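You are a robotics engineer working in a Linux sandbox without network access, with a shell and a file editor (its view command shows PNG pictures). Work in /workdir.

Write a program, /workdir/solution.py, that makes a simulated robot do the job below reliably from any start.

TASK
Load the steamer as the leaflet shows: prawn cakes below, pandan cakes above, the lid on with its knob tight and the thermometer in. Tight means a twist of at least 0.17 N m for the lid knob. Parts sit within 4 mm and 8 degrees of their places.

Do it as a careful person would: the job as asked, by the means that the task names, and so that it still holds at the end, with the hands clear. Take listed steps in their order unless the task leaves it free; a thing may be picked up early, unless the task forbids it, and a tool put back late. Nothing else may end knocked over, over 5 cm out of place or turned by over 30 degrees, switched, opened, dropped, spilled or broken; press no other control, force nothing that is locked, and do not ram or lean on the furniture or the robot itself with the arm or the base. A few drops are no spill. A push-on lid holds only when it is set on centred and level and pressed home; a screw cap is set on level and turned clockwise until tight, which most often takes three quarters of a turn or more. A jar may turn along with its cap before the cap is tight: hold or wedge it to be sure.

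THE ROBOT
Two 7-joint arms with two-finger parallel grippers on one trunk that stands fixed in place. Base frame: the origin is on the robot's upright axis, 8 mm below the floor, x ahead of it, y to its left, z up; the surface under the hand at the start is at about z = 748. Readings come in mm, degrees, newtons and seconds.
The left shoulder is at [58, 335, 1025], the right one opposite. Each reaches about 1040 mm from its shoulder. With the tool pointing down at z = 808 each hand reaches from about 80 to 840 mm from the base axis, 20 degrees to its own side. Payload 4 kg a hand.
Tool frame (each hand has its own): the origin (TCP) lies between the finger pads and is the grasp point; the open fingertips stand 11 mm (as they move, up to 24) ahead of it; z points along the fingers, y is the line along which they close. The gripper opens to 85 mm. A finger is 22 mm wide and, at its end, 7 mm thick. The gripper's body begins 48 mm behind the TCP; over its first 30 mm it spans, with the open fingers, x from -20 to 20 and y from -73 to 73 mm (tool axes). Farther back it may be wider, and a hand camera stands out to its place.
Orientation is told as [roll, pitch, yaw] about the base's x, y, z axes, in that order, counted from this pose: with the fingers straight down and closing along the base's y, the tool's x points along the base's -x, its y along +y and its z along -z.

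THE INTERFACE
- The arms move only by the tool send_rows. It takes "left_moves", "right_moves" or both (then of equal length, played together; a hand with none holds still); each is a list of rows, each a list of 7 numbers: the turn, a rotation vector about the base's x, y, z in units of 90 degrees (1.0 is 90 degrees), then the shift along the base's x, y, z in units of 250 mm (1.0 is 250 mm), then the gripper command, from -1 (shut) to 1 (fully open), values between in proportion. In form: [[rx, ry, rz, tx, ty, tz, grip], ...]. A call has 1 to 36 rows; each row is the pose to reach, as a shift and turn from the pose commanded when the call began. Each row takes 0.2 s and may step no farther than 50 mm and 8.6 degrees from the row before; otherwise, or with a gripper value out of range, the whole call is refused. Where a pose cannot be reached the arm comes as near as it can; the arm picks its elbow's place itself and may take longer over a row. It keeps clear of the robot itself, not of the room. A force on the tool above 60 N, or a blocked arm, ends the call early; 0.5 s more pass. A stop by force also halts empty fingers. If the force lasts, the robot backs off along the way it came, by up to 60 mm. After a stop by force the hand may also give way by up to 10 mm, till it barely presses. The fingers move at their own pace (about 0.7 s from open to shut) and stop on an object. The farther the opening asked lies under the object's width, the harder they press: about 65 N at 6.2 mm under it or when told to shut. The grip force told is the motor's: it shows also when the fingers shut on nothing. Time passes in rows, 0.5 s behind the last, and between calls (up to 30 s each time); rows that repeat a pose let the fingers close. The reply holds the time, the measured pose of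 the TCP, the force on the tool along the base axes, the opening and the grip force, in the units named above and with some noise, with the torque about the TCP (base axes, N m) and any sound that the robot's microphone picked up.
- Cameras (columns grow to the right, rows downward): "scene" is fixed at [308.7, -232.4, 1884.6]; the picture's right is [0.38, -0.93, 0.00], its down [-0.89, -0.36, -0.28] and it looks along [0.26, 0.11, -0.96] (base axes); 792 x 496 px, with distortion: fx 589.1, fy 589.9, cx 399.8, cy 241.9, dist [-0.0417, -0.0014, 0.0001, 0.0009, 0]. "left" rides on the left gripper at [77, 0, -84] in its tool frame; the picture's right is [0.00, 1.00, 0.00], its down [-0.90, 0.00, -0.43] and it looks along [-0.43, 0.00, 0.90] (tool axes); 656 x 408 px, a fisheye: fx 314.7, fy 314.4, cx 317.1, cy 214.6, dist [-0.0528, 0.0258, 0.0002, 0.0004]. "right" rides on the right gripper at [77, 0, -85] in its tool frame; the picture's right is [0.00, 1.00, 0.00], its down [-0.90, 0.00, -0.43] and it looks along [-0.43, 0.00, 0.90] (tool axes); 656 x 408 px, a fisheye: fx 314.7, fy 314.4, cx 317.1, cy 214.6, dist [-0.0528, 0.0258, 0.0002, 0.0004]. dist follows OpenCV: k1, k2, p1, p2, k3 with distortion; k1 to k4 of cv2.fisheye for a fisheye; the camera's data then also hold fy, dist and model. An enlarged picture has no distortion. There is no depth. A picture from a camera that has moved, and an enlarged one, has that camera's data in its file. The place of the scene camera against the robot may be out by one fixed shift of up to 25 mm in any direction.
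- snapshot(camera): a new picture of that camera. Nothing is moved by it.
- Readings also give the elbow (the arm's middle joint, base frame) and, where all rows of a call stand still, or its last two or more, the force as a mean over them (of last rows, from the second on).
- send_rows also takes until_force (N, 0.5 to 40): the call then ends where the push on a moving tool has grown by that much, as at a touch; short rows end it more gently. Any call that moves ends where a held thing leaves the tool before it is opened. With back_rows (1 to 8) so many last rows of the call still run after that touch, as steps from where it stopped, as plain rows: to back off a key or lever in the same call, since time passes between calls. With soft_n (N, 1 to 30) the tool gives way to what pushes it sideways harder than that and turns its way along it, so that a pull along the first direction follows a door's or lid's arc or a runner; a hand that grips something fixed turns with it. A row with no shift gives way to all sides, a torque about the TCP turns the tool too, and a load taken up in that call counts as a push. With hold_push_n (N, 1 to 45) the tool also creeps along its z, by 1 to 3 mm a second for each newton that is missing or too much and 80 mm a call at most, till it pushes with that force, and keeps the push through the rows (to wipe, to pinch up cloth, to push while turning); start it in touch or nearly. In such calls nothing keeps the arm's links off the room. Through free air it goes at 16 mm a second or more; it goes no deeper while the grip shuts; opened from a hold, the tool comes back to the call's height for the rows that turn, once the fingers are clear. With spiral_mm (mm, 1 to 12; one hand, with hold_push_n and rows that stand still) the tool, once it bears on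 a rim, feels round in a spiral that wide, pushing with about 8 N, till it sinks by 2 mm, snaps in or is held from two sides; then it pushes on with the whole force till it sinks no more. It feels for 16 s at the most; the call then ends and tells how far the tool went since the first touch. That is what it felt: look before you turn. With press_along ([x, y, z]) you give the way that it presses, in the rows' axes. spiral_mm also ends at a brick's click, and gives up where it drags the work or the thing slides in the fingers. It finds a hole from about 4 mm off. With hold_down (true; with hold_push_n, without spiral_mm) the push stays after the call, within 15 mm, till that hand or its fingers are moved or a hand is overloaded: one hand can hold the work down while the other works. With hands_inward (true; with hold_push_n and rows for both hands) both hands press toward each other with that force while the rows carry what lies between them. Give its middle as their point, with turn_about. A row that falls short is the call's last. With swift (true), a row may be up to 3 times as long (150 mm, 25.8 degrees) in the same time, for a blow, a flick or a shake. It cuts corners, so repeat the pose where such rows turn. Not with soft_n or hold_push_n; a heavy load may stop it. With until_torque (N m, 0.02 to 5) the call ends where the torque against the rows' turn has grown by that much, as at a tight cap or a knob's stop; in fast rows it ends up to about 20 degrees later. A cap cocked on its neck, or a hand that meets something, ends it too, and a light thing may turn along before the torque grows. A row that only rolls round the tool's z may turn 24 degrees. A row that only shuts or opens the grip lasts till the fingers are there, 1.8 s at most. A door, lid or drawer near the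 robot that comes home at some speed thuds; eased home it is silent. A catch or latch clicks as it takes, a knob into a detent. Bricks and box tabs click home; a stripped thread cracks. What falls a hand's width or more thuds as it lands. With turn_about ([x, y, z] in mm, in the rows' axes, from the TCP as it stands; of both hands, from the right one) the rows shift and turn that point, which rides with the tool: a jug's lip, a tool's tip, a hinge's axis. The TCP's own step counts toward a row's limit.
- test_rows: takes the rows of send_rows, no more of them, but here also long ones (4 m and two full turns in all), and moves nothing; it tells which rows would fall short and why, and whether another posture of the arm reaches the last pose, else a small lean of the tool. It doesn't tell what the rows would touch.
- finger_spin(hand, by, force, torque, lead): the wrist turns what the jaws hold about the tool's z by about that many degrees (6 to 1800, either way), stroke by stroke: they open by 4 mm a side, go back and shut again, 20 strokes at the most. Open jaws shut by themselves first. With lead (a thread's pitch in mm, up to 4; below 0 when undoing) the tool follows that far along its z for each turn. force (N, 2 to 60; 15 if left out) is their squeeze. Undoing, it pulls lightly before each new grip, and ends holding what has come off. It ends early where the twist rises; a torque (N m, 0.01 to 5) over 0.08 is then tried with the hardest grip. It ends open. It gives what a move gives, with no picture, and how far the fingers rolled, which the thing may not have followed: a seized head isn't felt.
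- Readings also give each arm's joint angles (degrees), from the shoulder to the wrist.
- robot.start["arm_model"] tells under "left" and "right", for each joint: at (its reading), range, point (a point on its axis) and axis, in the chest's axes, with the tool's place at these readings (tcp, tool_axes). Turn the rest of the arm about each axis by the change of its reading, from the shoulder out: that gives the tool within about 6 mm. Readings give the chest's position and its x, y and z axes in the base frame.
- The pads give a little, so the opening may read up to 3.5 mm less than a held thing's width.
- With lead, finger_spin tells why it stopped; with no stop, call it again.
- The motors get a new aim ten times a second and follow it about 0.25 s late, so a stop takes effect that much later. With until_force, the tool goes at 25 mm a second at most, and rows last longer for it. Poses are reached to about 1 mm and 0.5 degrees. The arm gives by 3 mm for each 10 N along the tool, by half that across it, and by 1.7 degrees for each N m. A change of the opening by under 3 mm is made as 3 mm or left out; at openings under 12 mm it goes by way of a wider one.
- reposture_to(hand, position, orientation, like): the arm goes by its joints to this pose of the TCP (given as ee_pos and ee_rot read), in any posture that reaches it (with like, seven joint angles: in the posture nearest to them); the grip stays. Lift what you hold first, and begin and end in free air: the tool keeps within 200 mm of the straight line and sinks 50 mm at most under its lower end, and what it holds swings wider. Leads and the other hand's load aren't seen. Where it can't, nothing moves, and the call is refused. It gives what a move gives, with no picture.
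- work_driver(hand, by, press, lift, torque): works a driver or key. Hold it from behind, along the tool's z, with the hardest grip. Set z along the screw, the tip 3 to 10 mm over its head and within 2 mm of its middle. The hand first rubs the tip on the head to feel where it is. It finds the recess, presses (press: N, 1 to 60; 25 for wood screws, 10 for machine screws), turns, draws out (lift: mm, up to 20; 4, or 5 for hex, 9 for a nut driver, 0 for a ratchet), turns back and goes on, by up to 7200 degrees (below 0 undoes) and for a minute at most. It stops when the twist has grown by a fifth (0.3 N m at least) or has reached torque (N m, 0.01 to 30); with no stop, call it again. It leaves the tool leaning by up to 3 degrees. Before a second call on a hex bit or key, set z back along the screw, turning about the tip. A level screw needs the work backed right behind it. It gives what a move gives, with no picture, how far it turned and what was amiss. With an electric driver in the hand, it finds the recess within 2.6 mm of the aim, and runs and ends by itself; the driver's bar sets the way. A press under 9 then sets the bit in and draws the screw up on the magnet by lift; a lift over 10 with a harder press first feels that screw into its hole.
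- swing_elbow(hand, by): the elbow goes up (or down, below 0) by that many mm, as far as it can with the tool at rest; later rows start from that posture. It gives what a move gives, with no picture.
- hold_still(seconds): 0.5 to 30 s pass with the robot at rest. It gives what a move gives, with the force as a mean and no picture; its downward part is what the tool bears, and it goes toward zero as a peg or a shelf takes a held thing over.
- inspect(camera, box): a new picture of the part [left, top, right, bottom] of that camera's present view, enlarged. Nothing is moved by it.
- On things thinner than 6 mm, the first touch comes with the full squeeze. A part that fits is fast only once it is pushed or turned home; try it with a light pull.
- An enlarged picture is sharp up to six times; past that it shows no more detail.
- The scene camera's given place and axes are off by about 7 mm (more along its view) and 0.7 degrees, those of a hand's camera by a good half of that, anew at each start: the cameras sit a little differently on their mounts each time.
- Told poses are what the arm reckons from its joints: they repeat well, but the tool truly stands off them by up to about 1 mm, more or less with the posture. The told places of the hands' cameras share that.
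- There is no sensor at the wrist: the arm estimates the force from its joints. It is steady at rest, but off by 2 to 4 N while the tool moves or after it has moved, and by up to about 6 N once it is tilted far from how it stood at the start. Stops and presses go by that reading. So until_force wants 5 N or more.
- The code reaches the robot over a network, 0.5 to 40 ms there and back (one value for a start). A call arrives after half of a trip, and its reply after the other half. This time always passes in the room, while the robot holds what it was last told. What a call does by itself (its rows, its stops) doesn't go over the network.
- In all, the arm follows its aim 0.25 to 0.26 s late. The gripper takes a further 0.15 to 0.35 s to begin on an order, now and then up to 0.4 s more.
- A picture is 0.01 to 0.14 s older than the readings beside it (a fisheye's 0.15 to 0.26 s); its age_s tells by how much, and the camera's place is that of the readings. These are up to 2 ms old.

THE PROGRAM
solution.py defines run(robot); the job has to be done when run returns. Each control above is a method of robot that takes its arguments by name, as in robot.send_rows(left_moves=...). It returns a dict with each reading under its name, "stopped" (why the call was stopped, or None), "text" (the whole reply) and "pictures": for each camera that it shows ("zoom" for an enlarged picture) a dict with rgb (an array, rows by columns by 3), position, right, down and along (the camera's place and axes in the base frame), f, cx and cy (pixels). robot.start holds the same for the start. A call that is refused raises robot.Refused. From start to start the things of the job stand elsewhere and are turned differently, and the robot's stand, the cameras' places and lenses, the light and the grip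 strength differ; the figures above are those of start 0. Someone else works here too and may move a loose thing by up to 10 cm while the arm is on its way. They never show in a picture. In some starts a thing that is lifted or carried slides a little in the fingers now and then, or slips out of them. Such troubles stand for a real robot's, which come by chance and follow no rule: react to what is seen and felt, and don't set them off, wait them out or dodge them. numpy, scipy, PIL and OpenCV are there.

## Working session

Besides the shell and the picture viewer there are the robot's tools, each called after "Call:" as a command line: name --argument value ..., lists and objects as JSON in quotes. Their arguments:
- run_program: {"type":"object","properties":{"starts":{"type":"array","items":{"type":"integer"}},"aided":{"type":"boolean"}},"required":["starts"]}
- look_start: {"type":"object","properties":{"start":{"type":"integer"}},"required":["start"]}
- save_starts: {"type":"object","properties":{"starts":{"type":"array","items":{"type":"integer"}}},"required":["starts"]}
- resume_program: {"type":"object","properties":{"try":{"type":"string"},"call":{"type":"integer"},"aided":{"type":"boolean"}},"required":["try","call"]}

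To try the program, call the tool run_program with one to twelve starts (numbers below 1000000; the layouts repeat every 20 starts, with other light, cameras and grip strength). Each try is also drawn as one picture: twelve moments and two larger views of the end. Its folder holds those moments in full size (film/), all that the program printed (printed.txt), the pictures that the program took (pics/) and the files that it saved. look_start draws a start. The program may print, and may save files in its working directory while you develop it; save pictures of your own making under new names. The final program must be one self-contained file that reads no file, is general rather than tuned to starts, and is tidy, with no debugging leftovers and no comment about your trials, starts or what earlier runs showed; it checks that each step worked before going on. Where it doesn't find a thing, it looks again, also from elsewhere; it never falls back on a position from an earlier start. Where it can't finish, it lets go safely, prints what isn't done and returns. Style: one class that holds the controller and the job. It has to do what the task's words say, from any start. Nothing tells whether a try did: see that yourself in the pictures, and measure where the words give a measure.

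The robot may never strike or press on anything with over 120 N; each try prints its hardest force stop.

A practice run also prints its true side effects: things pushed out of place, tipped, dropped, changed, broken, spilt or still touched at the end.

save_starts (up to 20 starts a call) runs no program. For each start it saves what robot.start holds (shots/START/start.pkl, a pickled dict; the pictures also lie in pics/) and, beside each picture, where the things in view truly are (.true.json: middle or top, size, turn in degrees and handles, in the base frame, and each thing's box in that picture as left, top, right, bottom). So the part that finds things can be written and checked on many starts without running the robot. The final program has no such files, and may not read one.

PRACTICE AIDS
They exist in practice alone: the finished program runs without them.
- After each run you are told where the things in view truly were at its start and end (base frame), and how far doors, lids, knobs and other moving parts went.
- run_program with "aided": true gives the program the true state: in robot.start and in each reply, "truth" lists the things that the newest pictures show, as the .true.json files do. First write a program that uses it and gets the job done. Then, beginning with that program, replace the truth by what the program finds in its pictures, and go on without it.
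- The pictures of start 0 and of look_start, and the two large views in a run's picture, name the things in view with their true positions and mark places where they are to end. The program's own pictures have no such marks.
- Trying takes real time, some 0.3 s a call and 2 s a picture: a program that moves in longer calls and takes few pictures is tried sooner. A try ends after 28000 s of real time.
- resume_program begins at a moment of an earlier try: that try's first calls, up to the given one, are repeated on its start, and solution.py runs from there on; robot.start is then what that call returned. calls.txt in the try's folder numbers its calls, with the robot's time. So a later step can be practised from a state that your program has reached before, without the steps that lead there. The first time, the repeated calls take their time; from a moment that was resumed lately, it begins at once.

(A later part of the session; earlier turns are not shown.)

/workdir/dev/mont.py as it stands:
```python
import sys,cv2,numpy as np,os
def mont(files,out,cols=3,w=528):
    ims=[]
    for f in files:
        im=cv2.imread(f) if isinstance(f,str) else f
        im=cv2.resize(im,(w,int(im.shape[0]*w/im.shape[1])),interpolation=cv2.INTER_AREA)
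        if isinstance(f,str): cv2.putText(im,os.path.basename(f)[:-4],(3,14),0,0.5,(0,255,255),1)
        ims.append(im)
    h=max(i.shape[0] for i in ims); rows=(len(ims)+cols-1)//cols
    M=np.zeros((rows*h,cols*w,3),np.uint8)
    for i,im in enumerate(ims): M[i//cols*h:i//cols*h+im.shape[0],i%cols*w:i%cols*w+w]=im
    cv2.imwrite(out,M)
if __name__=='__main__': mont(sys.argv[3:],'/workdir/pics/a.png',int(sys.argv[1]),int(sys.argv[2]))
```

View /workdir/pics/a.png

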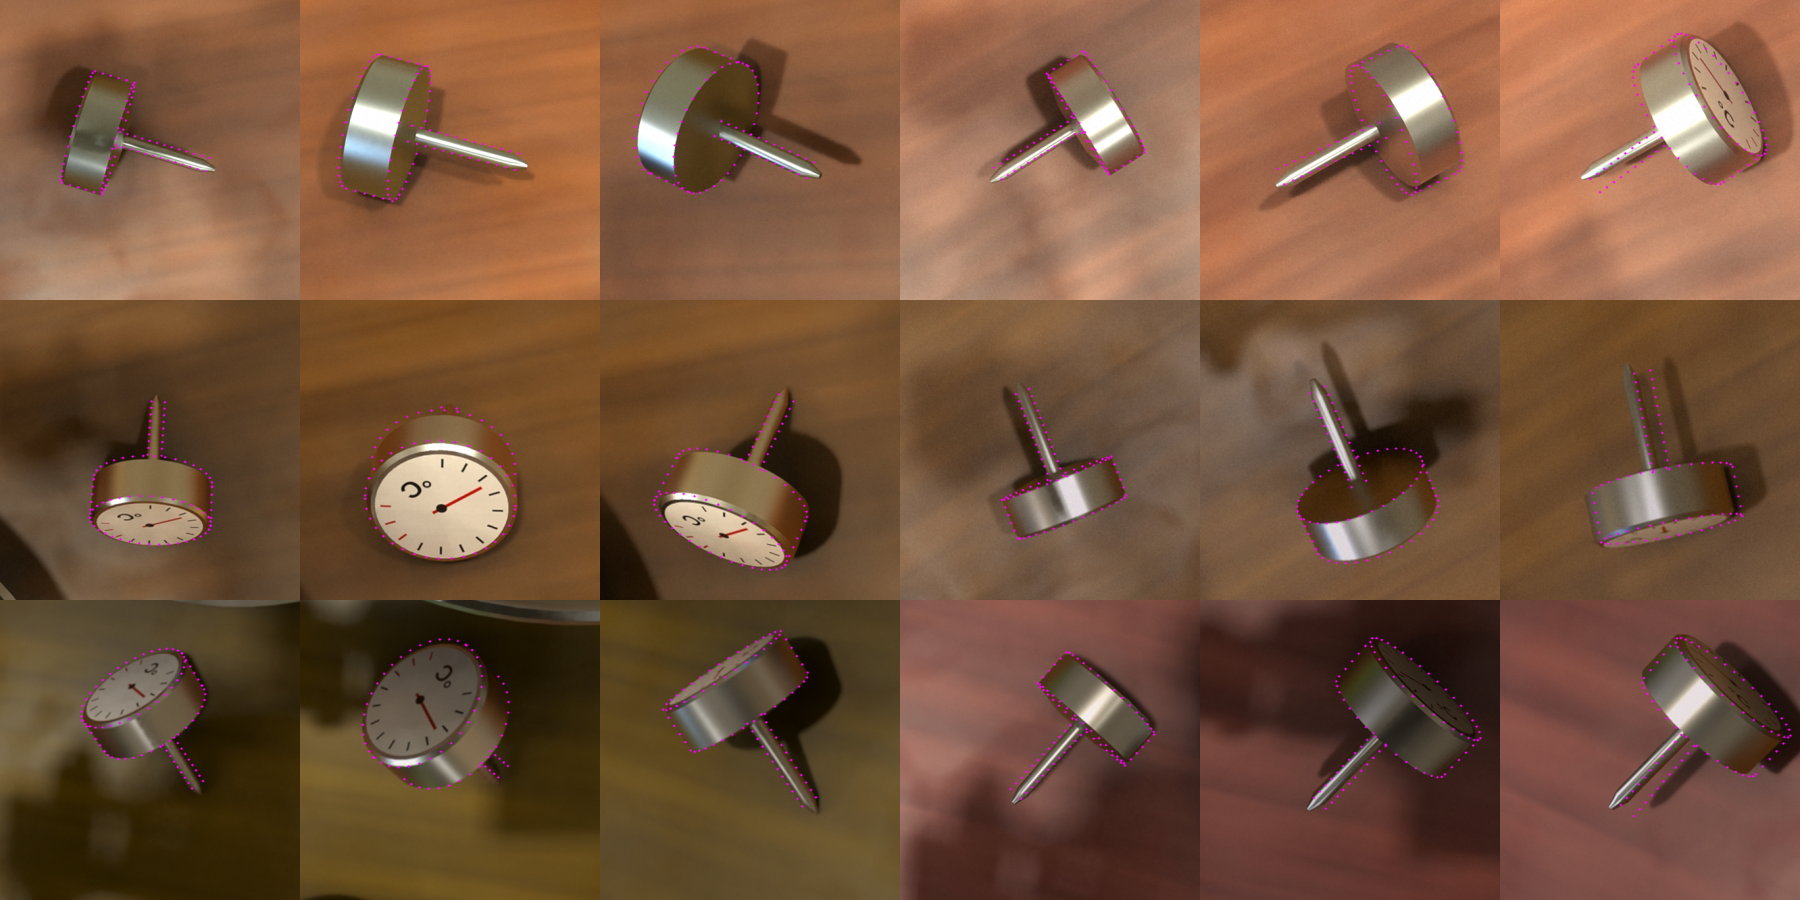

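```bash
cd /workdir && cat dev/p1.py
```

```text
"""Loads the rice cake steamer: two tiers of cakes, the lid, its knob and the thermometer.

Lengths are in mm, angles in degrees, forces in N. A pose is a pair (position, axes).
Parts are found by fitting their outlines to the edges in the hand cameras' pictures.
"""
from collections import namedtuple
from itertools import product

import cv2
import numpy as np
from scipy.optimize import least_squares
from scipy.spatial.transform import Rotation

X, Y, Z = UPRIGHT = np.eye(3)


# ---------------------------------------------------------------- geometry

def norm(v):
    return np.linalg.norm(v, axis=-1)


def unit(v):
    return v / (norm(v)[..., None] + 1e-12)


def flat(v):
    return v * np.array([1.0, 1.0, 0.0])


def turn(vector):
    return Rotation.from_rotvec(np.array(vector, float), degrees=True).as_matrix()


def turn_of(axes):
    return Rotation.from_matrix(axes).as_rotvec(degrees=True)


def angle(a, b):
    return np.degrees(np.arccos(np.clip(unit(a) @ unit(b), -1, 1)))


def swing(a, b):
    """The rotation vector that takes direction a to direction b."""
    return unit(np.cross(a, b)) * angle(a, b)


def toward(degrees):
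    a = np.radians(degrees)
    return np.stack([np.cos(a), np.sin(a), 0 * a], -1)


def bearing(v):
    return np.degrees(np.arctan2(v[1], v[0]))


def wrap(degrees, period=360):
    return (degrees + period / 2) % period - period / 2


def tool(heading, lean=0.0):
    """Tool axes with the camera on the heading's side and the wrist leaning away from that side."""
    return turn(Z * heading) @ turn(Y * -lean) @ np.diag([1.0, -1.0, -1.0])


def split(axes):
    """Tool axes as a swing from straight down and a heading."""
    lean = swing(-Z, axes[:, 2])
    return lean, bearing(turn(-lean) @ axes[:, 0])


# ---------------------------------------------------------------- the parts

# edges: rows of a point and its tangent; solids: cylinders (radius, bottom, top) on the part's axis.
Shape = namedtuple("Shape", "edges solids")
Found = namedtuple("Found", "at axes score")


def ring(radius, z, count, middle=0 * Z):
    a = np.arange(count) * 360 / count
    return np.hstack([middle + radius * toward(a) + Z * z, toward(a + 90)])


def line(a, b, count):
    return np.hstack([np.linspace(a, b, count), np.tile(unit(np.subtract(b, a)), (count, 1))])


HOLES = 53 * toward(54 + 72 * np.arange(5))
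VENTS = [r * toward(a + 72 * k) for k in range(5)
         for r, a in ((20, 0), (20, 36), (40, 18), (52, 18), (64, 18), (76, 13.42), (76, 22.58))]
HANDLE = np.vstack([line([-14, y, 53], [14, y, 53], 8) for y in (116.3, 125.3)]
                   + [line([s * x, 103, 53], [s * (x - 1.1), 113, 53], 8) for x in (20.7, 29.7) for s in (1, -1)])
BOARD = np.array([[0, 210, 0], [0, -210, 0], [134, -210, 265], [134, 210, 265]], float)

POT = Shape(np.vstack([ring(92.9, 76, 50), ring(95.1, 76, 50), HANDLE, HANDLE * [1, -1, 1, 1, -1, 1]]), [])
TIER = Shape(np.vstack([ring(92.9, 46, 50), ring(95.1, 46, 50)] + [ring(17, 12.5, 24, hole) for hole in HOLES]
                       + [ring(1.8, 12.5, 4, vent) for vent in VENTS]), [])
CUP = Shape(np.vstack([ring(23.5, 26, 60), ring(21.8, 26, 36)]), [])
LID = Shape(np.vstack([ring(95.6, 9, 50), ring(89.4, 9, 50), ring(9.9, 40, 24), ring(7.9, 35, 24, 56 * X)]), [])
KNOB = Shape(ring(15.9, 24, 48), [])
GAUGE = Shape(np.vstack([ring(17, -6, 36), ring(17, 6, 36)]), [(17, -6, 6), (2, 6, 33)])
LEAFLET = Shape(np.vstack([line(BOARD[k - 1], BOARD[k], 30) for k in range(4)]), [])

SLIDE, SLIDE_TURN, SHIFT, SHIFT_TILT, FREE = [0, 1], [0, 1, 5], [0, 1, 2], [0, 1, 2, 3, 4], [0, 1, 2, 3, 4, 5]


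# ---------------------------------------------------------------- pictures

def fisheye_stretch(pic, off_axis):
    return 1 + sum(k * off_axis ** (2 * i + 2) for i, k in enumerate(pic["dist"]))


def project(pic, points):
    """Pixels of points, as complex numbers: column + i row."""
    d = points - pic["position"]
    side, depth = d @ pic["right"] + 1j * (d @ pic["down"]), d @ pic["along"]
    if pic.get("model") == "fisheye":
        off_axis = np.arctan2(abs(side), depth)
        side = side / (abs(side) + 1e-9) * off_axis * fisheye_stretch(pic, off_axis)
    else:
        side = side / np.maximum(depth, 1)
    return pic["cx"] + pic["f"] * side.real + 1j * (pic["cy"] + pic.get("fy", pic["f"]) * side.imag)


def ray(pic, pixel):
    side = (pixel.real - pic["cx"]) / pic["f"] + 1j * (pixel.imag - pic["cy"]) / pic.get("fy", pic["f"])
    if pic.get("model") == "fisheye":
        off_axis = abs(side)
        for _ in range(6):
            off_axis = abs(side) / fisheye_stretch(pic, off_axis)
        side *= np.tan(off_axis) / (abs(side) + 1e-9)
    return unit(pic["along"] + side.real * pic["right"] + side.imag * pic["down"])


def sample(image, pixels):
    pixels = np.atleast_2d(pixels)
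    return cv2.remap(image, np.float32(pixels.real), np.float32(pixels.imag), cv2.INTER_LINEAR)


def in_sight(pic, points):
    """Whether points lie in the picture and are not behind the fingers of the hand that took it."""
    pixels = project(pic, points)
    rows, columns = pic["rgb"].shape[:2]
    seen = (abs(pixels.real - columns / 2) < columns / 2 - 4) & (abs(pixels.imag - rows / 2) < rows / 2 - 4)
    seen &= unit(points - pic["position"]) @ pic["along"] > 0.53
    tcp, axes, opening = pic["hand"]
    eye, local = (pic["position"] - tcp) @ axes, (points - tcp) @ axes
    for x in (11, 0, -11):
        share = (eye[0] - x) / np.maximum(eye[0] - local[..., 0], 1)
        y, z = (eye[k] + share * (local[..., k] - eye[k]) for k in (1, 2))
        finger = (abs(abs(y) - opening / 2 - 7) < 8.5) & (z < fingertip(opening) + 2)
        seen &= (share > 1) | ~(finger | (z < -8) & (abs(y) > opening / 2 + z + 8))
    return seen


def fingertip(opening):
    return np.interp(opening, [0, 34, 48, 70, 85], [24, 22.5, 20.5, 16, 11])


def edge_field(rgb):
    """Squared step in log brightness at each pixel, with twice the direction across the edge as its phase."""
    light = cv2.GaussianBlur(np.log(np.float32(rgb) + 12), (0, 0), 0.9)
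    slope = cv2.Sobel(light, -1, 1, 0) + 1j * cv2.Sobel(light, -1, 0, 1)
    return (slope * slope).mean(2) / 6


def edges_at(pic, shrink):
    if shrink not in pic:
        pic[shrink] = edge_field(cv2.resize(pic["rgb"], None, fx=1 / shrink, fy=1 / shrink, interpolation=cv2.INTER_AREA))
    return pic[shrink]


def shrink_for(pic, at, grain):
    """By how much to shrink the picture for pixels of about that many mm."""
    return max(1, round(grain * pic["f"] / norm(at - pic["position"])))


def outline(pic, shape, at, axes):
    """The visible edge points of a part, their pixels, and the directions across the edges."""
    eye = (pic["position"] - at) @ axes
    side = unit(np.cross(Z, eye))
    rows = np.vstack([shape.edges] + [line(s * r * side + Z * low, s * r * side + Z * high, int(high - low) // 2)
                                      for r, low, high in shape.solids for s in (1, -1)])
    if shape.solids:
        way = rows[:, None, :3] + unit(eye - rows[:, None, :3]) * np.geomspace(1, 50, 16)[:, None]
        inside = [(norm(way[..., :2]) < r - 0.1) & (way[..., 2] > low) & (way[..., 2] < high)
                  for r, low, high in shape.solids]
        rows = rows[~np.any(inside, axis=(0, 2)) & (abs(rows[:, 3:] @ unit(eye)) < 0.96)]
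    points, tangents = at + rows[:, :3] @ axes.T, rows[:, 3:] @ axes.T
    seen = in_sight(pic, points)
    pixels = project(pic, points[seen])
    along = project(pic, points[seen] + 0.1 * tangents[seen]) - pixels
    return points[seen], pixels, 1j * along / (abs(along) + 1e-12), len(points)


def search(pic, shape, poses, span, grain=0.8, plane=Z):
    """For each pose, the place within span of it, in the given plane, where the outline matches best."""
    shrink = shrink_for(pic, poses[0][0], grain)
    reach = int(span * pic["f"] / norm(poses[0][0] - pic["position"]) / shrink) + 1
    field = edges_at(pic, shrink)
    field = np.pad(field / (abs(field) + 0.015), reach + 1)
    windows = np.lib.stride_tricks.sliding_window_view(field, (2 * reach + 1,) * 2)
    results = []
    for at, axes in poses:
        points, pixels, across, total = outline(pic, shape, at, axes)
        if len(points) > 8:
            small = (pixels + 0.5 + 0.5j) / shrink
            votes = np.tensordot(np.conj(across) ** 2, windows[small.imag.astype(int) + 1, small.real.astype(int) + 1], 1).real
            row, column = np.unravel_index(votes.argmax(), votes.shape)
            middle = points.mean(0)
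            sight = ray(pic, project(pic, middle) + shrink * (column - reach + 1j * (row - reach)))
            moved = pic["position"] + sight * ((middle - pic["position"]) @ plane) / (sight @ plane)
            results.append(Found(at + moved - middle, axes, votes.max() / max(len(points), total / 2)))
    return sorted(results, key=lambda f: -f.score)


def edges_across(pic, pixels, across, shrink):
    """The edge field at these pixels, turned so that an edge of the expected direction is real and positive."""
    field, spots = edges_at(pic, shrink), (pixels + 0.5 + 0.5j) / shrink - 0.5 - 0.5j
    return (sample(field.real, spots) + 1j * sample(field.imag, spots)) * np.conj(across) ** 2


def nearest_edges(pic, pixels, across, shrink):
    """How far across each outline point the likeliest edge lies, in pixels, and how clear it is (0 to 1)."""
    steps = np.arange(-4, 4.1, 0.5)
    values = edges_across(pic, pixels[:, None] + across[:, None] * steps, across[:, None], shrink)
    strength = np.sqrt(np.maximum(2 * values.real - abs(values), 0))
    before, here, after = strength[:, :-4], strength[:, 2:-2], strength[:, 4:]
    peak = (here >= strength[:, 1:-3]) & (here >= strength[:, 3:-1])
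    clear = peak * here / (here + 0.06)
    best = (clear * np.exp(-steps[2:-2] ** 2 / 12)).argmax(1)
    before, here, after, clear = (v[np.arange(len(best)), best] for v in (before, here, after, clear))
    between = np.clip((after - before) / (4 * here - 2 * before - 2 * after + 1e-6), -0.5, 0.5)
    return shrink * (steps[2:-2][best] + between), clear


def agreement(pic, shape, at, axes):
    """How well a part's outline agrees with the picture's edges: near 1 when it is there, near 0 when not."""
    _, pixels, across, total = outline(pic, shape, at, axes)
    if len(pixels) < 8:
        return 0
    values = edges_across(pic, pixels, across, shrink_for(pic, at, 0.4))
    return (values.real / (abs(values) + 0.005)).sum() / max(len(pixels), total / 2)


def refine(pics, shape, at, axes, free, grains=(0.8, 0.4, 0.2)):
    """Moves a part's outline onto the edges; free lists which of three shifts and three turns may change."""
    for grain in np.repeat(grains, 4):
        matrix, pull = 0.02 * np.eye(len(free)), np.zeros(len(free))
        for pic in pics:
            points, pixels, across, _ = outline(pic, shape, at, axes)
            if len(points) < 8:
                continue
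            shrink, size = shrink_for(pic, at, grain), norm(at - pic["position"]) / pic["f"]
            gap, clear = nearest_edges(pic, pixels, across, shrink)
            nudges = [UPRIGHT[k] if k < 3 else np.radians(np.cross(UPRIGHT[k - 3], points - at)) for k in free]
            slopes = size * np.array([((project(pic, points + n) - pixels) / across).real for n in nudges])
            weighted = slopes * clear / (1 + (gap / shrink / 1.5) ** 4)
            matrix, pull = matrix + weighted @ slopes.T, pull + weighted @ gap * size
        step = np.zeros(6)
        step[free] = np.linalg.solve(matrix, pull)
        at, axes = at + step[:3], turn(step[3:]) @ axes
    return Found(at, axes, np.mean([agreement(pic, shape, at, axes) for pic in pics]))


def fit(pic, shape, poses, span, free, plane=Z, tries=1):
    """The best fit of a part near any of these poses."""
    fits = [refine([pic], shape, f.at, f.axes, free) for f in search(pic, shape, poses, span, plane=plane)[:tries]]
    return max(fits, key=lambda f: f.score, default=Found(*poses[0], 0))


def plan_view(pic, z, grain):
    """The picture laid onto the level z, the point under each of its pixels, and which of them are seen."""
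    steps = np.arange(-1.3, 1.3, grain / (pic["position"][2] - z)) * (pic["position"][2] - z)
    points = flat(pic["position"]) + Z * z + X * steps[None, :, None] + Y * steps[:, None, None]
    return sample(pic["rgb"], project(pic, points)), points, in_sight(pic, points)


def peaks(votes, points, apart, least):
    top = (votes == cv2.dilate(votes, np.ones((int(apart),) * 2))) & (votes > least)
    return points[top][np.argsort(-votes[top])]


def circles(pic, radius, z, least):
    """Middles of level circles of that radius at that height, the clearest first."""
    grain = 1.2 if radius < 50 else 2.5
    view, points, seen = plan_view(pic, z, grain)
    field = edge_field(view) * seen
    field /= abs(field) + 0.03
    steps = np.arange(-int(radius / grain) - 3, int(radius / grain) + 4)
    spokes = steps[None, :] + 1j * steps[:, None]
    mask = np.exp(-(abs(spokes) - radius / grain) ** 2 + 2j * np.angle(spokes))
    mask /= abs(mask).sum()
    votes = cv2.filter2D(field.real, -1, mask.real) + cv2.filter2D(field.imag, -1, mask.imag)
    return peaks(votes, points, radius / grain, least)
```

```bash
cd /workdir && cat dev/core.py && cat dev/e7.py
```

```text
import pickle, time
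import numpy as np, cv2
from scipy.spatial.transform import Rotation
np.set_printoptions(precision=1,suppress=True,linewidth=220)
X,Y,Z=np.eye(3)
SIDE={'left':1,'right':-1}
def norm(v): return np.linalg.norm(v,axis=-1)
def unit(v): return v/(np.linalg.norm(v,axis=-1,keepdims=True)+1e-12)
def turn(v): return Rotation.from_rotvec(np.asarray(v,float),degrees=True).as_matrix()
def turn_of(R): return Rotation.from_matrix(R).as_rotvec(degrees=True)
def toward(a):
    a=np.radians(a); return np.stack([np.cos(a),np.sin(a),0*a],-1)
def bearing(v): return np.degrees(np.arctan2(v[...,1],v[...,0]))
def wrap(a,period=360): return (a+period/2)%period-period/2
def tool(heading,lean=0,side=0): return turn(lean*toward(side+90))@turn(Z*heading)@np.diag([1.,-1,-1])
def split(R):
    swing=unit(np.cross(Z,-R[:,2]))*np.degrees(np.arccos(np.clip(-R[2,2],-1,1)))
    return swing,bearing(turn(-swing)@R[:,0])
def project(pic,P):
    d=np.asarray(P,float)-pic['position']
    x,y,z=d@pic['right'],d@pic['down'],d@pic['along']
    if pic.get('model')=='fisheye':
        r=np.hypot(x,y)+1e-9; t=np.arctan2(r,z); k=pic['dist']
        s=t*(1+k[0]*t**2+k[1]*t**4+k[2]*t**6+k[3]*t**8)/r
    else: s=1/np.maximum(z,1)
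    return np.stack([pic['cx']+pic['f']*x*s,pic['cy']+pic.get('fy',pic['f'])*y*s],-1)
class C:
    def __init__(s,robot):
        s.robot=robot; s.r=robot.start; s.truth=robot.start.get('truth'); s.t0=time.time(); s.cam={}; s.cmd={}; s.w={}; s.head={}; s.log=open('joints.txt','w'); s.all={}
        for h in SIDE:
            s.cmd[h]=s.pose(h); s.w[h]=s.r[h+'_opening'] if s.r[h+'_gripper_force']<5 else 0
            guess=s.natural(h,s.cmd[h][0])-SIDE[h]*s.r[h+'_joint angles'][6]
            s.head[h]=guess+wrap(split(s.cmd[h][1])[1]-guess)
            if h in s.r['pictures']:
                pic=s.r['pictures'][h]; p,R=s.pose(h)
                s.cam[h]=dict(pic,position=R.T@(pic['position']-p),**{k:R.T@pic[k] for k in('right','down','along')})
            else: s.cam[h]=dict(position=np.array([77,0,-84.]),right=np.array([0,1.,0]),down=np.array([-.902,0,-.431]),along=np.array([-.431,0,.902]),f=314.7,cx=317,cy=215,dist=[-.05,.025,0,0],model='fisheye')
    def natural(s,h,p): return bearing(p-[58,335*SIDE[h],0])
    def pose(s,h): return np.array(s.r[h+'_ee_pos'],float),Rotation.from_euler('xyz',s.r[h+'_ee_rot'],degrees=True).as_matrix()@np.diag([-1.,1,-1])
    def take(s,r,h,tag=''):
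        s.r=r; s.truth=r.get('truth',s.truth)
        ex=[l for l in r['text'].split('\n') if not l.startswith(('left_','right_','chest','time_s','left joints','right joints'))]
        p,R=s.pose(h)
        print('%4.0f %5.1f'%(time.time()-s.t0,r['time_s']),h[0],tag,p,'err',p-s.cmd[h][0],'%.1f'%norm(turn_of(R@s.cmd[h][1].T)),'F',r[h+'_contact_force'],'M',r[h+'_moment'],'o',r[h+'_opening'],r[h+'_gripper_force'],'j',np.round(r[h+'_joint angles']).astype(int),r['stopped'] or '',ex or '')
        print(SIDE[h],*p,*R.ravel(),*r[h+'_joint angles'],*r[h+'_elbow'],file=s.log,flush=True)
        return r
    def play(s,h,poses,tag='',**kw):
        while poses:
            p0,R0=s.cmd[h]; n=0; rows=[]
            for p,R in poses[:36]:
                rv=turn_of(R@R0.T)
                if norm(rv)>170: break
                rows.append([float(x) for x in(*rv/90,*(p-p0)/250,np.clip(s.w[h]/42.5-1,-1,1))])
            r=s.robot.send_rows(**{h+'_moves':rows},**kw); s.cmd[h]=poses[len(rows)-1]; poses=poses[len(rows):]
            s.take(r,h,tag)
            if r['stopped']:
                d=unit(s.cmd[h][0]-p0); s.cmd[h]=(p0+d*((s.pose(h)[0]-p0)@d),s.cmd[h][1]) if 'until_force' in kw else s.pose(h); break
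        return r
    def go(s,h,p=None,R=None,w=None,d=None,step=40,astep=8,hold=0,**kw):
        p0,R0=s.cmd[h]
        p=p0+(0 if d is None else d) if p is None else np.asarray(p,float); R=R0 if R is None else R
        if w is not None: s.w[h]=w
        s0,h0=split(R0); s1,h1=split(R); h0=s.head[h]+wrap(h0-s.head[h]); nat=s.natural(h,p); h1=nat+wrap(h1-nat) if R is not R0 else h0
        n=int(max(1,np.ceil(norm(p-p0)/step),np.ceil((norm(s1-s0)+abs(h1-h0))/astep))); s.head[h]=h1
        poses=[(p0+(p-p0)*t,turn(s0+(s1-s0)*t)@tool(h0+(h1-h0)*t)) for t in np.arange(1,n+1)/n]
        return s.play(h,poses+poses[-1:]*hold,**kw)
    def view(s,h):
        p,R=s.pose(h); c=s.cam[h]
        return dict(c,position=p+R@c['position'],**{k:R@c[k] for k in('right','down','along')})
    def save(s,pic,name,h=None):
        cv2.imwrite(name+'.png',pic['rgb'][...,::-1]); pickle.dump(dict(pic,poses={k:s.pose(k) for k in SIDE},opening={k:s.r[k+'_opening'] for k in SIDE},hand=h,truth=s.truth),open(name+'.pkl','wb'))
        for t in s.truth or []: s.all[t['name']]=t
        return pic
    def snap(s,h,name):
        r=s.robot.snapshot(camera=h); s.truth=r.get('truth',s.truth); return s.save(r['pictures'][h],name,h)
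    def zoom(s,h,P,rad,name):
        v=s.view(h); u=project(v,P); k=v['f']*rad/norm(np.asarray(P)-v['position']); W,H=656,408
        box=[int(max(0,u[0]-k)),int(max(0,u[1]-k)),int(min(W,u[0]+k)),int(min(H,u[1]+k))]
        try: r=s.robot.inspect(camera=h,box=box)
        except s.robot.Refused as e: print('refused',name,box,e); return
        s.truth=r.get('truth',s.truth)
        return s.save(r['pictures']['zoom'],name,h)
    def aim(s,h,P,R,dist,off=0,**kw):
        c=s.cam[h]; a=turn(Y*-off)@c['along']
        return s.go(h,P-R@(c['position']+a*dist),R,hold=1,**kw)
    def T(s,name,near=None):
        L=[t for t in s.truth if name in t['name']]
        if near is not None: L.sort(key=lambda t:np.linalg.norm(np.array(t['centre'][:len(near)])-near))
        return L
    def show(s,name):
        for t in s.T(name): print('   TRUE',t['name'],t['centre'],t['yaw'],t['tilt'],t['foot_top_z'])
def run(robot):
    b=C(robot); h='right'; o='left'; z0=736.3
    def sh(): b.show('therm')
    b.go(h,d=Z*6); b.go(h,w=48); b.go(h,d=Z*80); b.cmd[h]=b.pose(h)
    c=np.array([496,-205,z0]); R=tool(17,35,197); p=c+Z*29-R@[0,0,16]
    b.go(h,p+Z*220,R,w=24); b.go(h,p+Z*50,R); b.go(h,p,R,step=10); b.go(h,w=0); sh(); b.go(h,d=Z*100); sh(); P,R=b.pose(h); b.zoom(h,P+R@[0,0,20],45,'a')
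    dial=R.T@(c+Z*6-p); stem=R.T@Z
    H=np.array([480,-250,z0+230]); az=75; RL=tool(az,40,az); s=RL[:,2]
    RR=tool(az+180,145-40,az+180); print(RR@stem,s)
    b.go(h,H-RR@dial,RR); sh()
    pl=H-RL@[0,0,16]
    b.go(o,pl-s*60+Z*80,RL,w=55); b.go(o,pl-s*60,hold=1); b.zoom(o,H,45,'b'); b.zoom(h,H,45,'c'); sh(); print(H+s*15)
    b.go(o,pl,step=10,hold=1); b.snap('scene','d'); b.snap(o,'e'); sh(); b.go(o,w=28); sh(); b.go(h,w=30); sh(); b.go(h,d=-RR[:,2]*60,step=15,hold=1); sh()
    b.zoom(o,H,35,'f'); b.zoom(h,H+s*15,40,'g')
    b.go(h,[430,-420,z0+300],tool(0))
    l=b.all['steamer lid']; g=np.array([*l['centre'][:2],842.3+31.5])+56*toward(l['yaw']); print(l,g)
    R=tool(l['yaw']); p=g+Z*36-R@[0,0,16]; b.go(o,p+Z*50,R); sh(); b.go(o,p+Z*4,hold=2); sh(); b.zoom(o,g+Z*15,45,'h')
    for i in range(6):
        b.go(o,d=-Z*6,step=2,until_force=15); sh()
    b.zoom(o,g,45,'i')
    b.go(o,d=-Z*5,step=2); sh(); b.go(o,d=-Z*5,step=2); sh()
    b.go(o,w=48); sh(); b.go(o,d=Z*60); b.go(o,g+Z*60,w=14); b.zoom(o,g+Z*10,40,'j'); b.go(o,d=-Z*30,step=2,until_force=6); sh()
    for i in range(3):
        b.go(o,d=-Z*5,step=3); sh()
    b.go(o,d=Z*80); sh(); b.zoom(o,g+Z*10,50,'k'); b.show('lid')
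```

```bash
cd /workdir && cat dev/vt.py dev/t1.py dev/t4.py dev/t5.py; ls; ls runs
```

```text
import sys,pickle,glob,time,os
sys.path.insert(0,'/workdir/dev')
from p1 import *
from mont import mont
np.set_printoptions(precision=2,suppress=True,linewidth=220)
def load(f,x=None):
    p=pickle.load(open(f+'.pkl','rb'))
    if isinstance(p['hand'],str):
        h=p['hand']; p['name']=h; p['hand']=(*p['poses'][h],p.get('opening',{h:85})[h])
    return p if x is None else corrected(p,x[p['name']])
def corrected(pic,x):
    A=np.stack([pic['right'],pic['down'],pic['along']],1); B=A@turn(x[3:6])
    return {**pic,'position':pic['position']+A@x[:3],'right':B[:,0],'down':B[:,1],'along':B[:,2]}
def draw(pic,items,k=1):
    im=cv2.resize(pic['rgb'][...,::-1],None,fx=k,fy=k,interpolation=cv2.INTER_CUBIC)
    for shape,f in items:
        for u in outline(pic,shape,f[0],f[1])[1]:
            u=(u+.5+.5j)*k-.5-.5j; cv2.circle(im,(int(u.real*16),int(u.imag*16)),20,(255,0,255),-1,cv2.LINE_AA,4)
    return im
def truth(run): return pickle.load(open(run+'/truth.pkl','rb'))
def get(T,n,p): return sorted([t for t in T if t['name']==n],key=lambda t:norm(np.array(t['centre'][:2])-p[:2]))[0]
def foot(t): return np.array([*t['centre'][:2],t['foot_top_z'][0]])
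import json
def shot(s,h):
    st=pickle.load(open(f'/workdir/shots/{s}/start.pkl','rb')); p=dict(st['pictures'][h])
    p['hand']=(np.array(st[h+'_ee_pos']),Rotation.from_euler('xyz',st[h+'_ee_rot'],degrees=True).as_matrix()@np.diag([-1.,1,-1]),85)
    T={}
    for c in('scene','left','right'):
        for t in json.load(open(f'/workdir/shots/{s}/pics/000_{c}.true.json'))['things']: T[(t['name'],tuple(t['centre']))]=t
    return p,list(T.values())
SHOTS=list(range(20))+list(range(200,260))
from vt import *
for run in sorted(glob.glob('runs/014*')):
    T=truth(run); cal={}
    for h,sg in(('left',1),('right',-1)):
        t=get(T,'steamer tier',[600,300*sg]); c=foot(t); pics=[load(run+'/cal_%s%d'%(h,i)) for i in range(5)]; obs=[]
        for p in pics:
            t0=time.time()
            f=fit(p,TIER,[(c+[3,-4,0],turn(Z*(t['yaw']+a))) for a in range(-35,36,3)],20,FREE)
            obs.append(project(p,f.at+(HOLES+Z*13)@f.axes.T)); print('   ',f.at-c,turn_of(f.axes@turn(-Z*t['yaw'])),'%.2f %.2fs'%(f.score,time.time()-t0)) if run.endswith('100') or f.score<.6 else 0
        for use in([0,1,2,3,4],[0,1,4],[0,1,3]):
            def res(x):
                P=(HOLES+Z*13)@turn(Z*x[9]).T+x[6:9]
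                e=np.concatenate([(project(corrected(pics[k],x),P)-obs[k])*norm(c-pics[k]['position'])/pics[k]['f'] for k in use])
                return np.r_[e.real,e.imag,x[:3]*.3/4,x[3:6]*.3/.4]
            s=least_squares(res,np.r_[np.zeros(6),c,t['yaw']])
            print(run[-3:],h,use,s.x[:6],s.x[6:]-[*c,t['yaw']],'%.2f'%np.std(s.fun))
            if len(use)==5: cal[h]=s.x[:6]; cal['z'+h]=s.x[8]
    pickle.dump(cal,open(run+'/cal.pkl','wb'))
print([t for t in T if 'leaf' in t['name'] or 'rest' in t['name'] or 'die' in t['name']])
from vt import *
rows=[]; big={}
for s in SHOTS:
  for h in('left','right'):
    p,T=shot(s,h); z=T[0]['foot_top_z'][0]; cups=[t for t in T if 'cake' in t['name']]
    for c in circles(p,23.3,z+26,.5)[:25]:
        f=refine([p],CUP,c-Z*26,UPRIGHT,SLIDE,(.5,))
        if norm(flat(c-p['position']))>1.0*(p['position'][2]-z): continue
        col=lambda P: np.log(sample(p['rgb'],project(p,f.at+P[:,:3]))[0]+8.)
        A=col(np.vstack([ring(15,20.5,24),ring(18,22,24)])); a=np.median(A,0); B=col(np.vstack([ring(4,23,8),ring(8,23,16)])); b=B.mean(0)
        d=[norm(foot(t)-f.at) for t in cups]; i=int(np.argmin(d)); k=(1 if 'prawn' in cups[i]['name'] else 2) if d[i]<14 else 0
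        if not in_sight(p,f.at+ring(20,26,12)[:,:3]).all(): continue
        g=np.percentile(A@[-1,2,-1],80)
        rows.append((k,f.score,g,(b-a)@[0,1,-1],g-(b-a)@[0,1,-1],(b-a)@[1,-1,0]))
    if s%2: continue
    for name,shape,r,zz,per in(('steamer pot',POT,94,76,180),('steamer tier',TIER,94,46,72),('steamer lid',LID,95.5,9,360),('lid knob',KNOB,16.5,24,6)):
        L=[t for t in T if t['name']==name]; got=set(); t0=time.time()
        for c in circles(p,r,z+zz,.3 if r>50 else .6)[:4]:
            f=fit(p,shape,[(c-Z*zz,turn(Z*a)) for a in range(0,per,3)],6,[0,1,2,5] if r>50 else SLIDE)
            d=[norm(flat(foot(t)-f.at)) for t in L]+[99]; i=int(np.argmin(d)); ok=d[i]<14 and abs(wrap(bearing(f.axes[:,0])-L[i]['yaw'],per))<4
            if ok: got.add(i)
            if norm(flat(c-p['position']))<1.0*(p['position'][2]-z): big.setdefault((name,ok,d[i]<14),[]).append(f.score)
        big.setdefault((name,'time'),[]).append(time.time()-t0)
        for i,t in enumerate(L):
            c=foot(t)
            if i not in got and in_sight(p,c+ring(r,zz,12)[:,:3]).mean()>.8 and norm(flat(c-p['position']))<.9*(p['position'][2]-z): print('miss',s,h,name)
R=np.array(rows)
for k in range(3):
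    r=R[R[:,0]==k]; print(k,len(r)); print(np.percentile(r[:,1:6],[0,1,5,50,95,99,100],axis=0).T)
for k in sorted(big,key=str): print(k,len(big[k]),np.percentile(big[k],[0,5,50,95,100]))
from vt import *
def rests(c): return [(c+Z*6,UPRIGHT)]+[(c+Z*z,turn(Z*a)@turn(Y*t)) for z,t in((17,90),(17.8,118)) for a in range(0,360,8)]
ims=[]
for run in sorted(glob.glob('runs/014*')):
    T=truth(run); cal=pickle.load(open(run+'/cal.pkl','rb')); t=get(T,'thermometer',[0,0]); c=np.array([*t['centre'][:2],cal['zright']+.5])
    print(t['centre'],t['yaw'],t['tilt'])
    for n in('therm0','therm1','therm2','knob0','cal_right0'):
        p=load(run+'/'+n,cal); t0=time.time()
        cc=c if 'th' in n else foot(get(T,'lid knob' if 'kn' in n else 'steamer tier',[600,-300]))
        S=search(p,GAUGE,rests(cc),28); F=sorted([refine([p],GAUGE,f.at,f.axes,SLIDE_TURN) for f in S[:5]],key=lambda f:-f.score); f=F[0]
        other=[g.score for g in F if angle(g.axes[:,2],f.axes[:,2])>15]
        g=refine([p],GAUGE,f.at,f.axes,FREE,(.4,.2))
        print('  ',n,f.at+15*f.axes[:,2]-t['centre'],'tilt %.0f dir %.0f'%(angle(-Z,f.axes[:,2]),bearing(f.axes[:,2])),'%.2f %.2f other %.2f'%(S[0].score,f.score,max(other+[0])),'free',g.at-f.at,'%.1f %.2f'%(angle(f.axes[:,2],g.axes[:,2]),g.score),'%.2fs'%(time.time()-t0))
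        if 'th' in n: ims.append(draw(p,[(GAUGE,f)])[100:556,100:556])
mont(ims,'pics/a.png',6,300)
dev
pics
runs
shots
solution.py
start0
002_start1
003_start0
004_start0
005_start0
006_start4
007_start4
008_start4
009_start4
010_start4
011_start4
012_start4
013_start4
014_start100
014_start101
014_start102
014_start103
014_start104
014_start105
018_start102
018_start14
```

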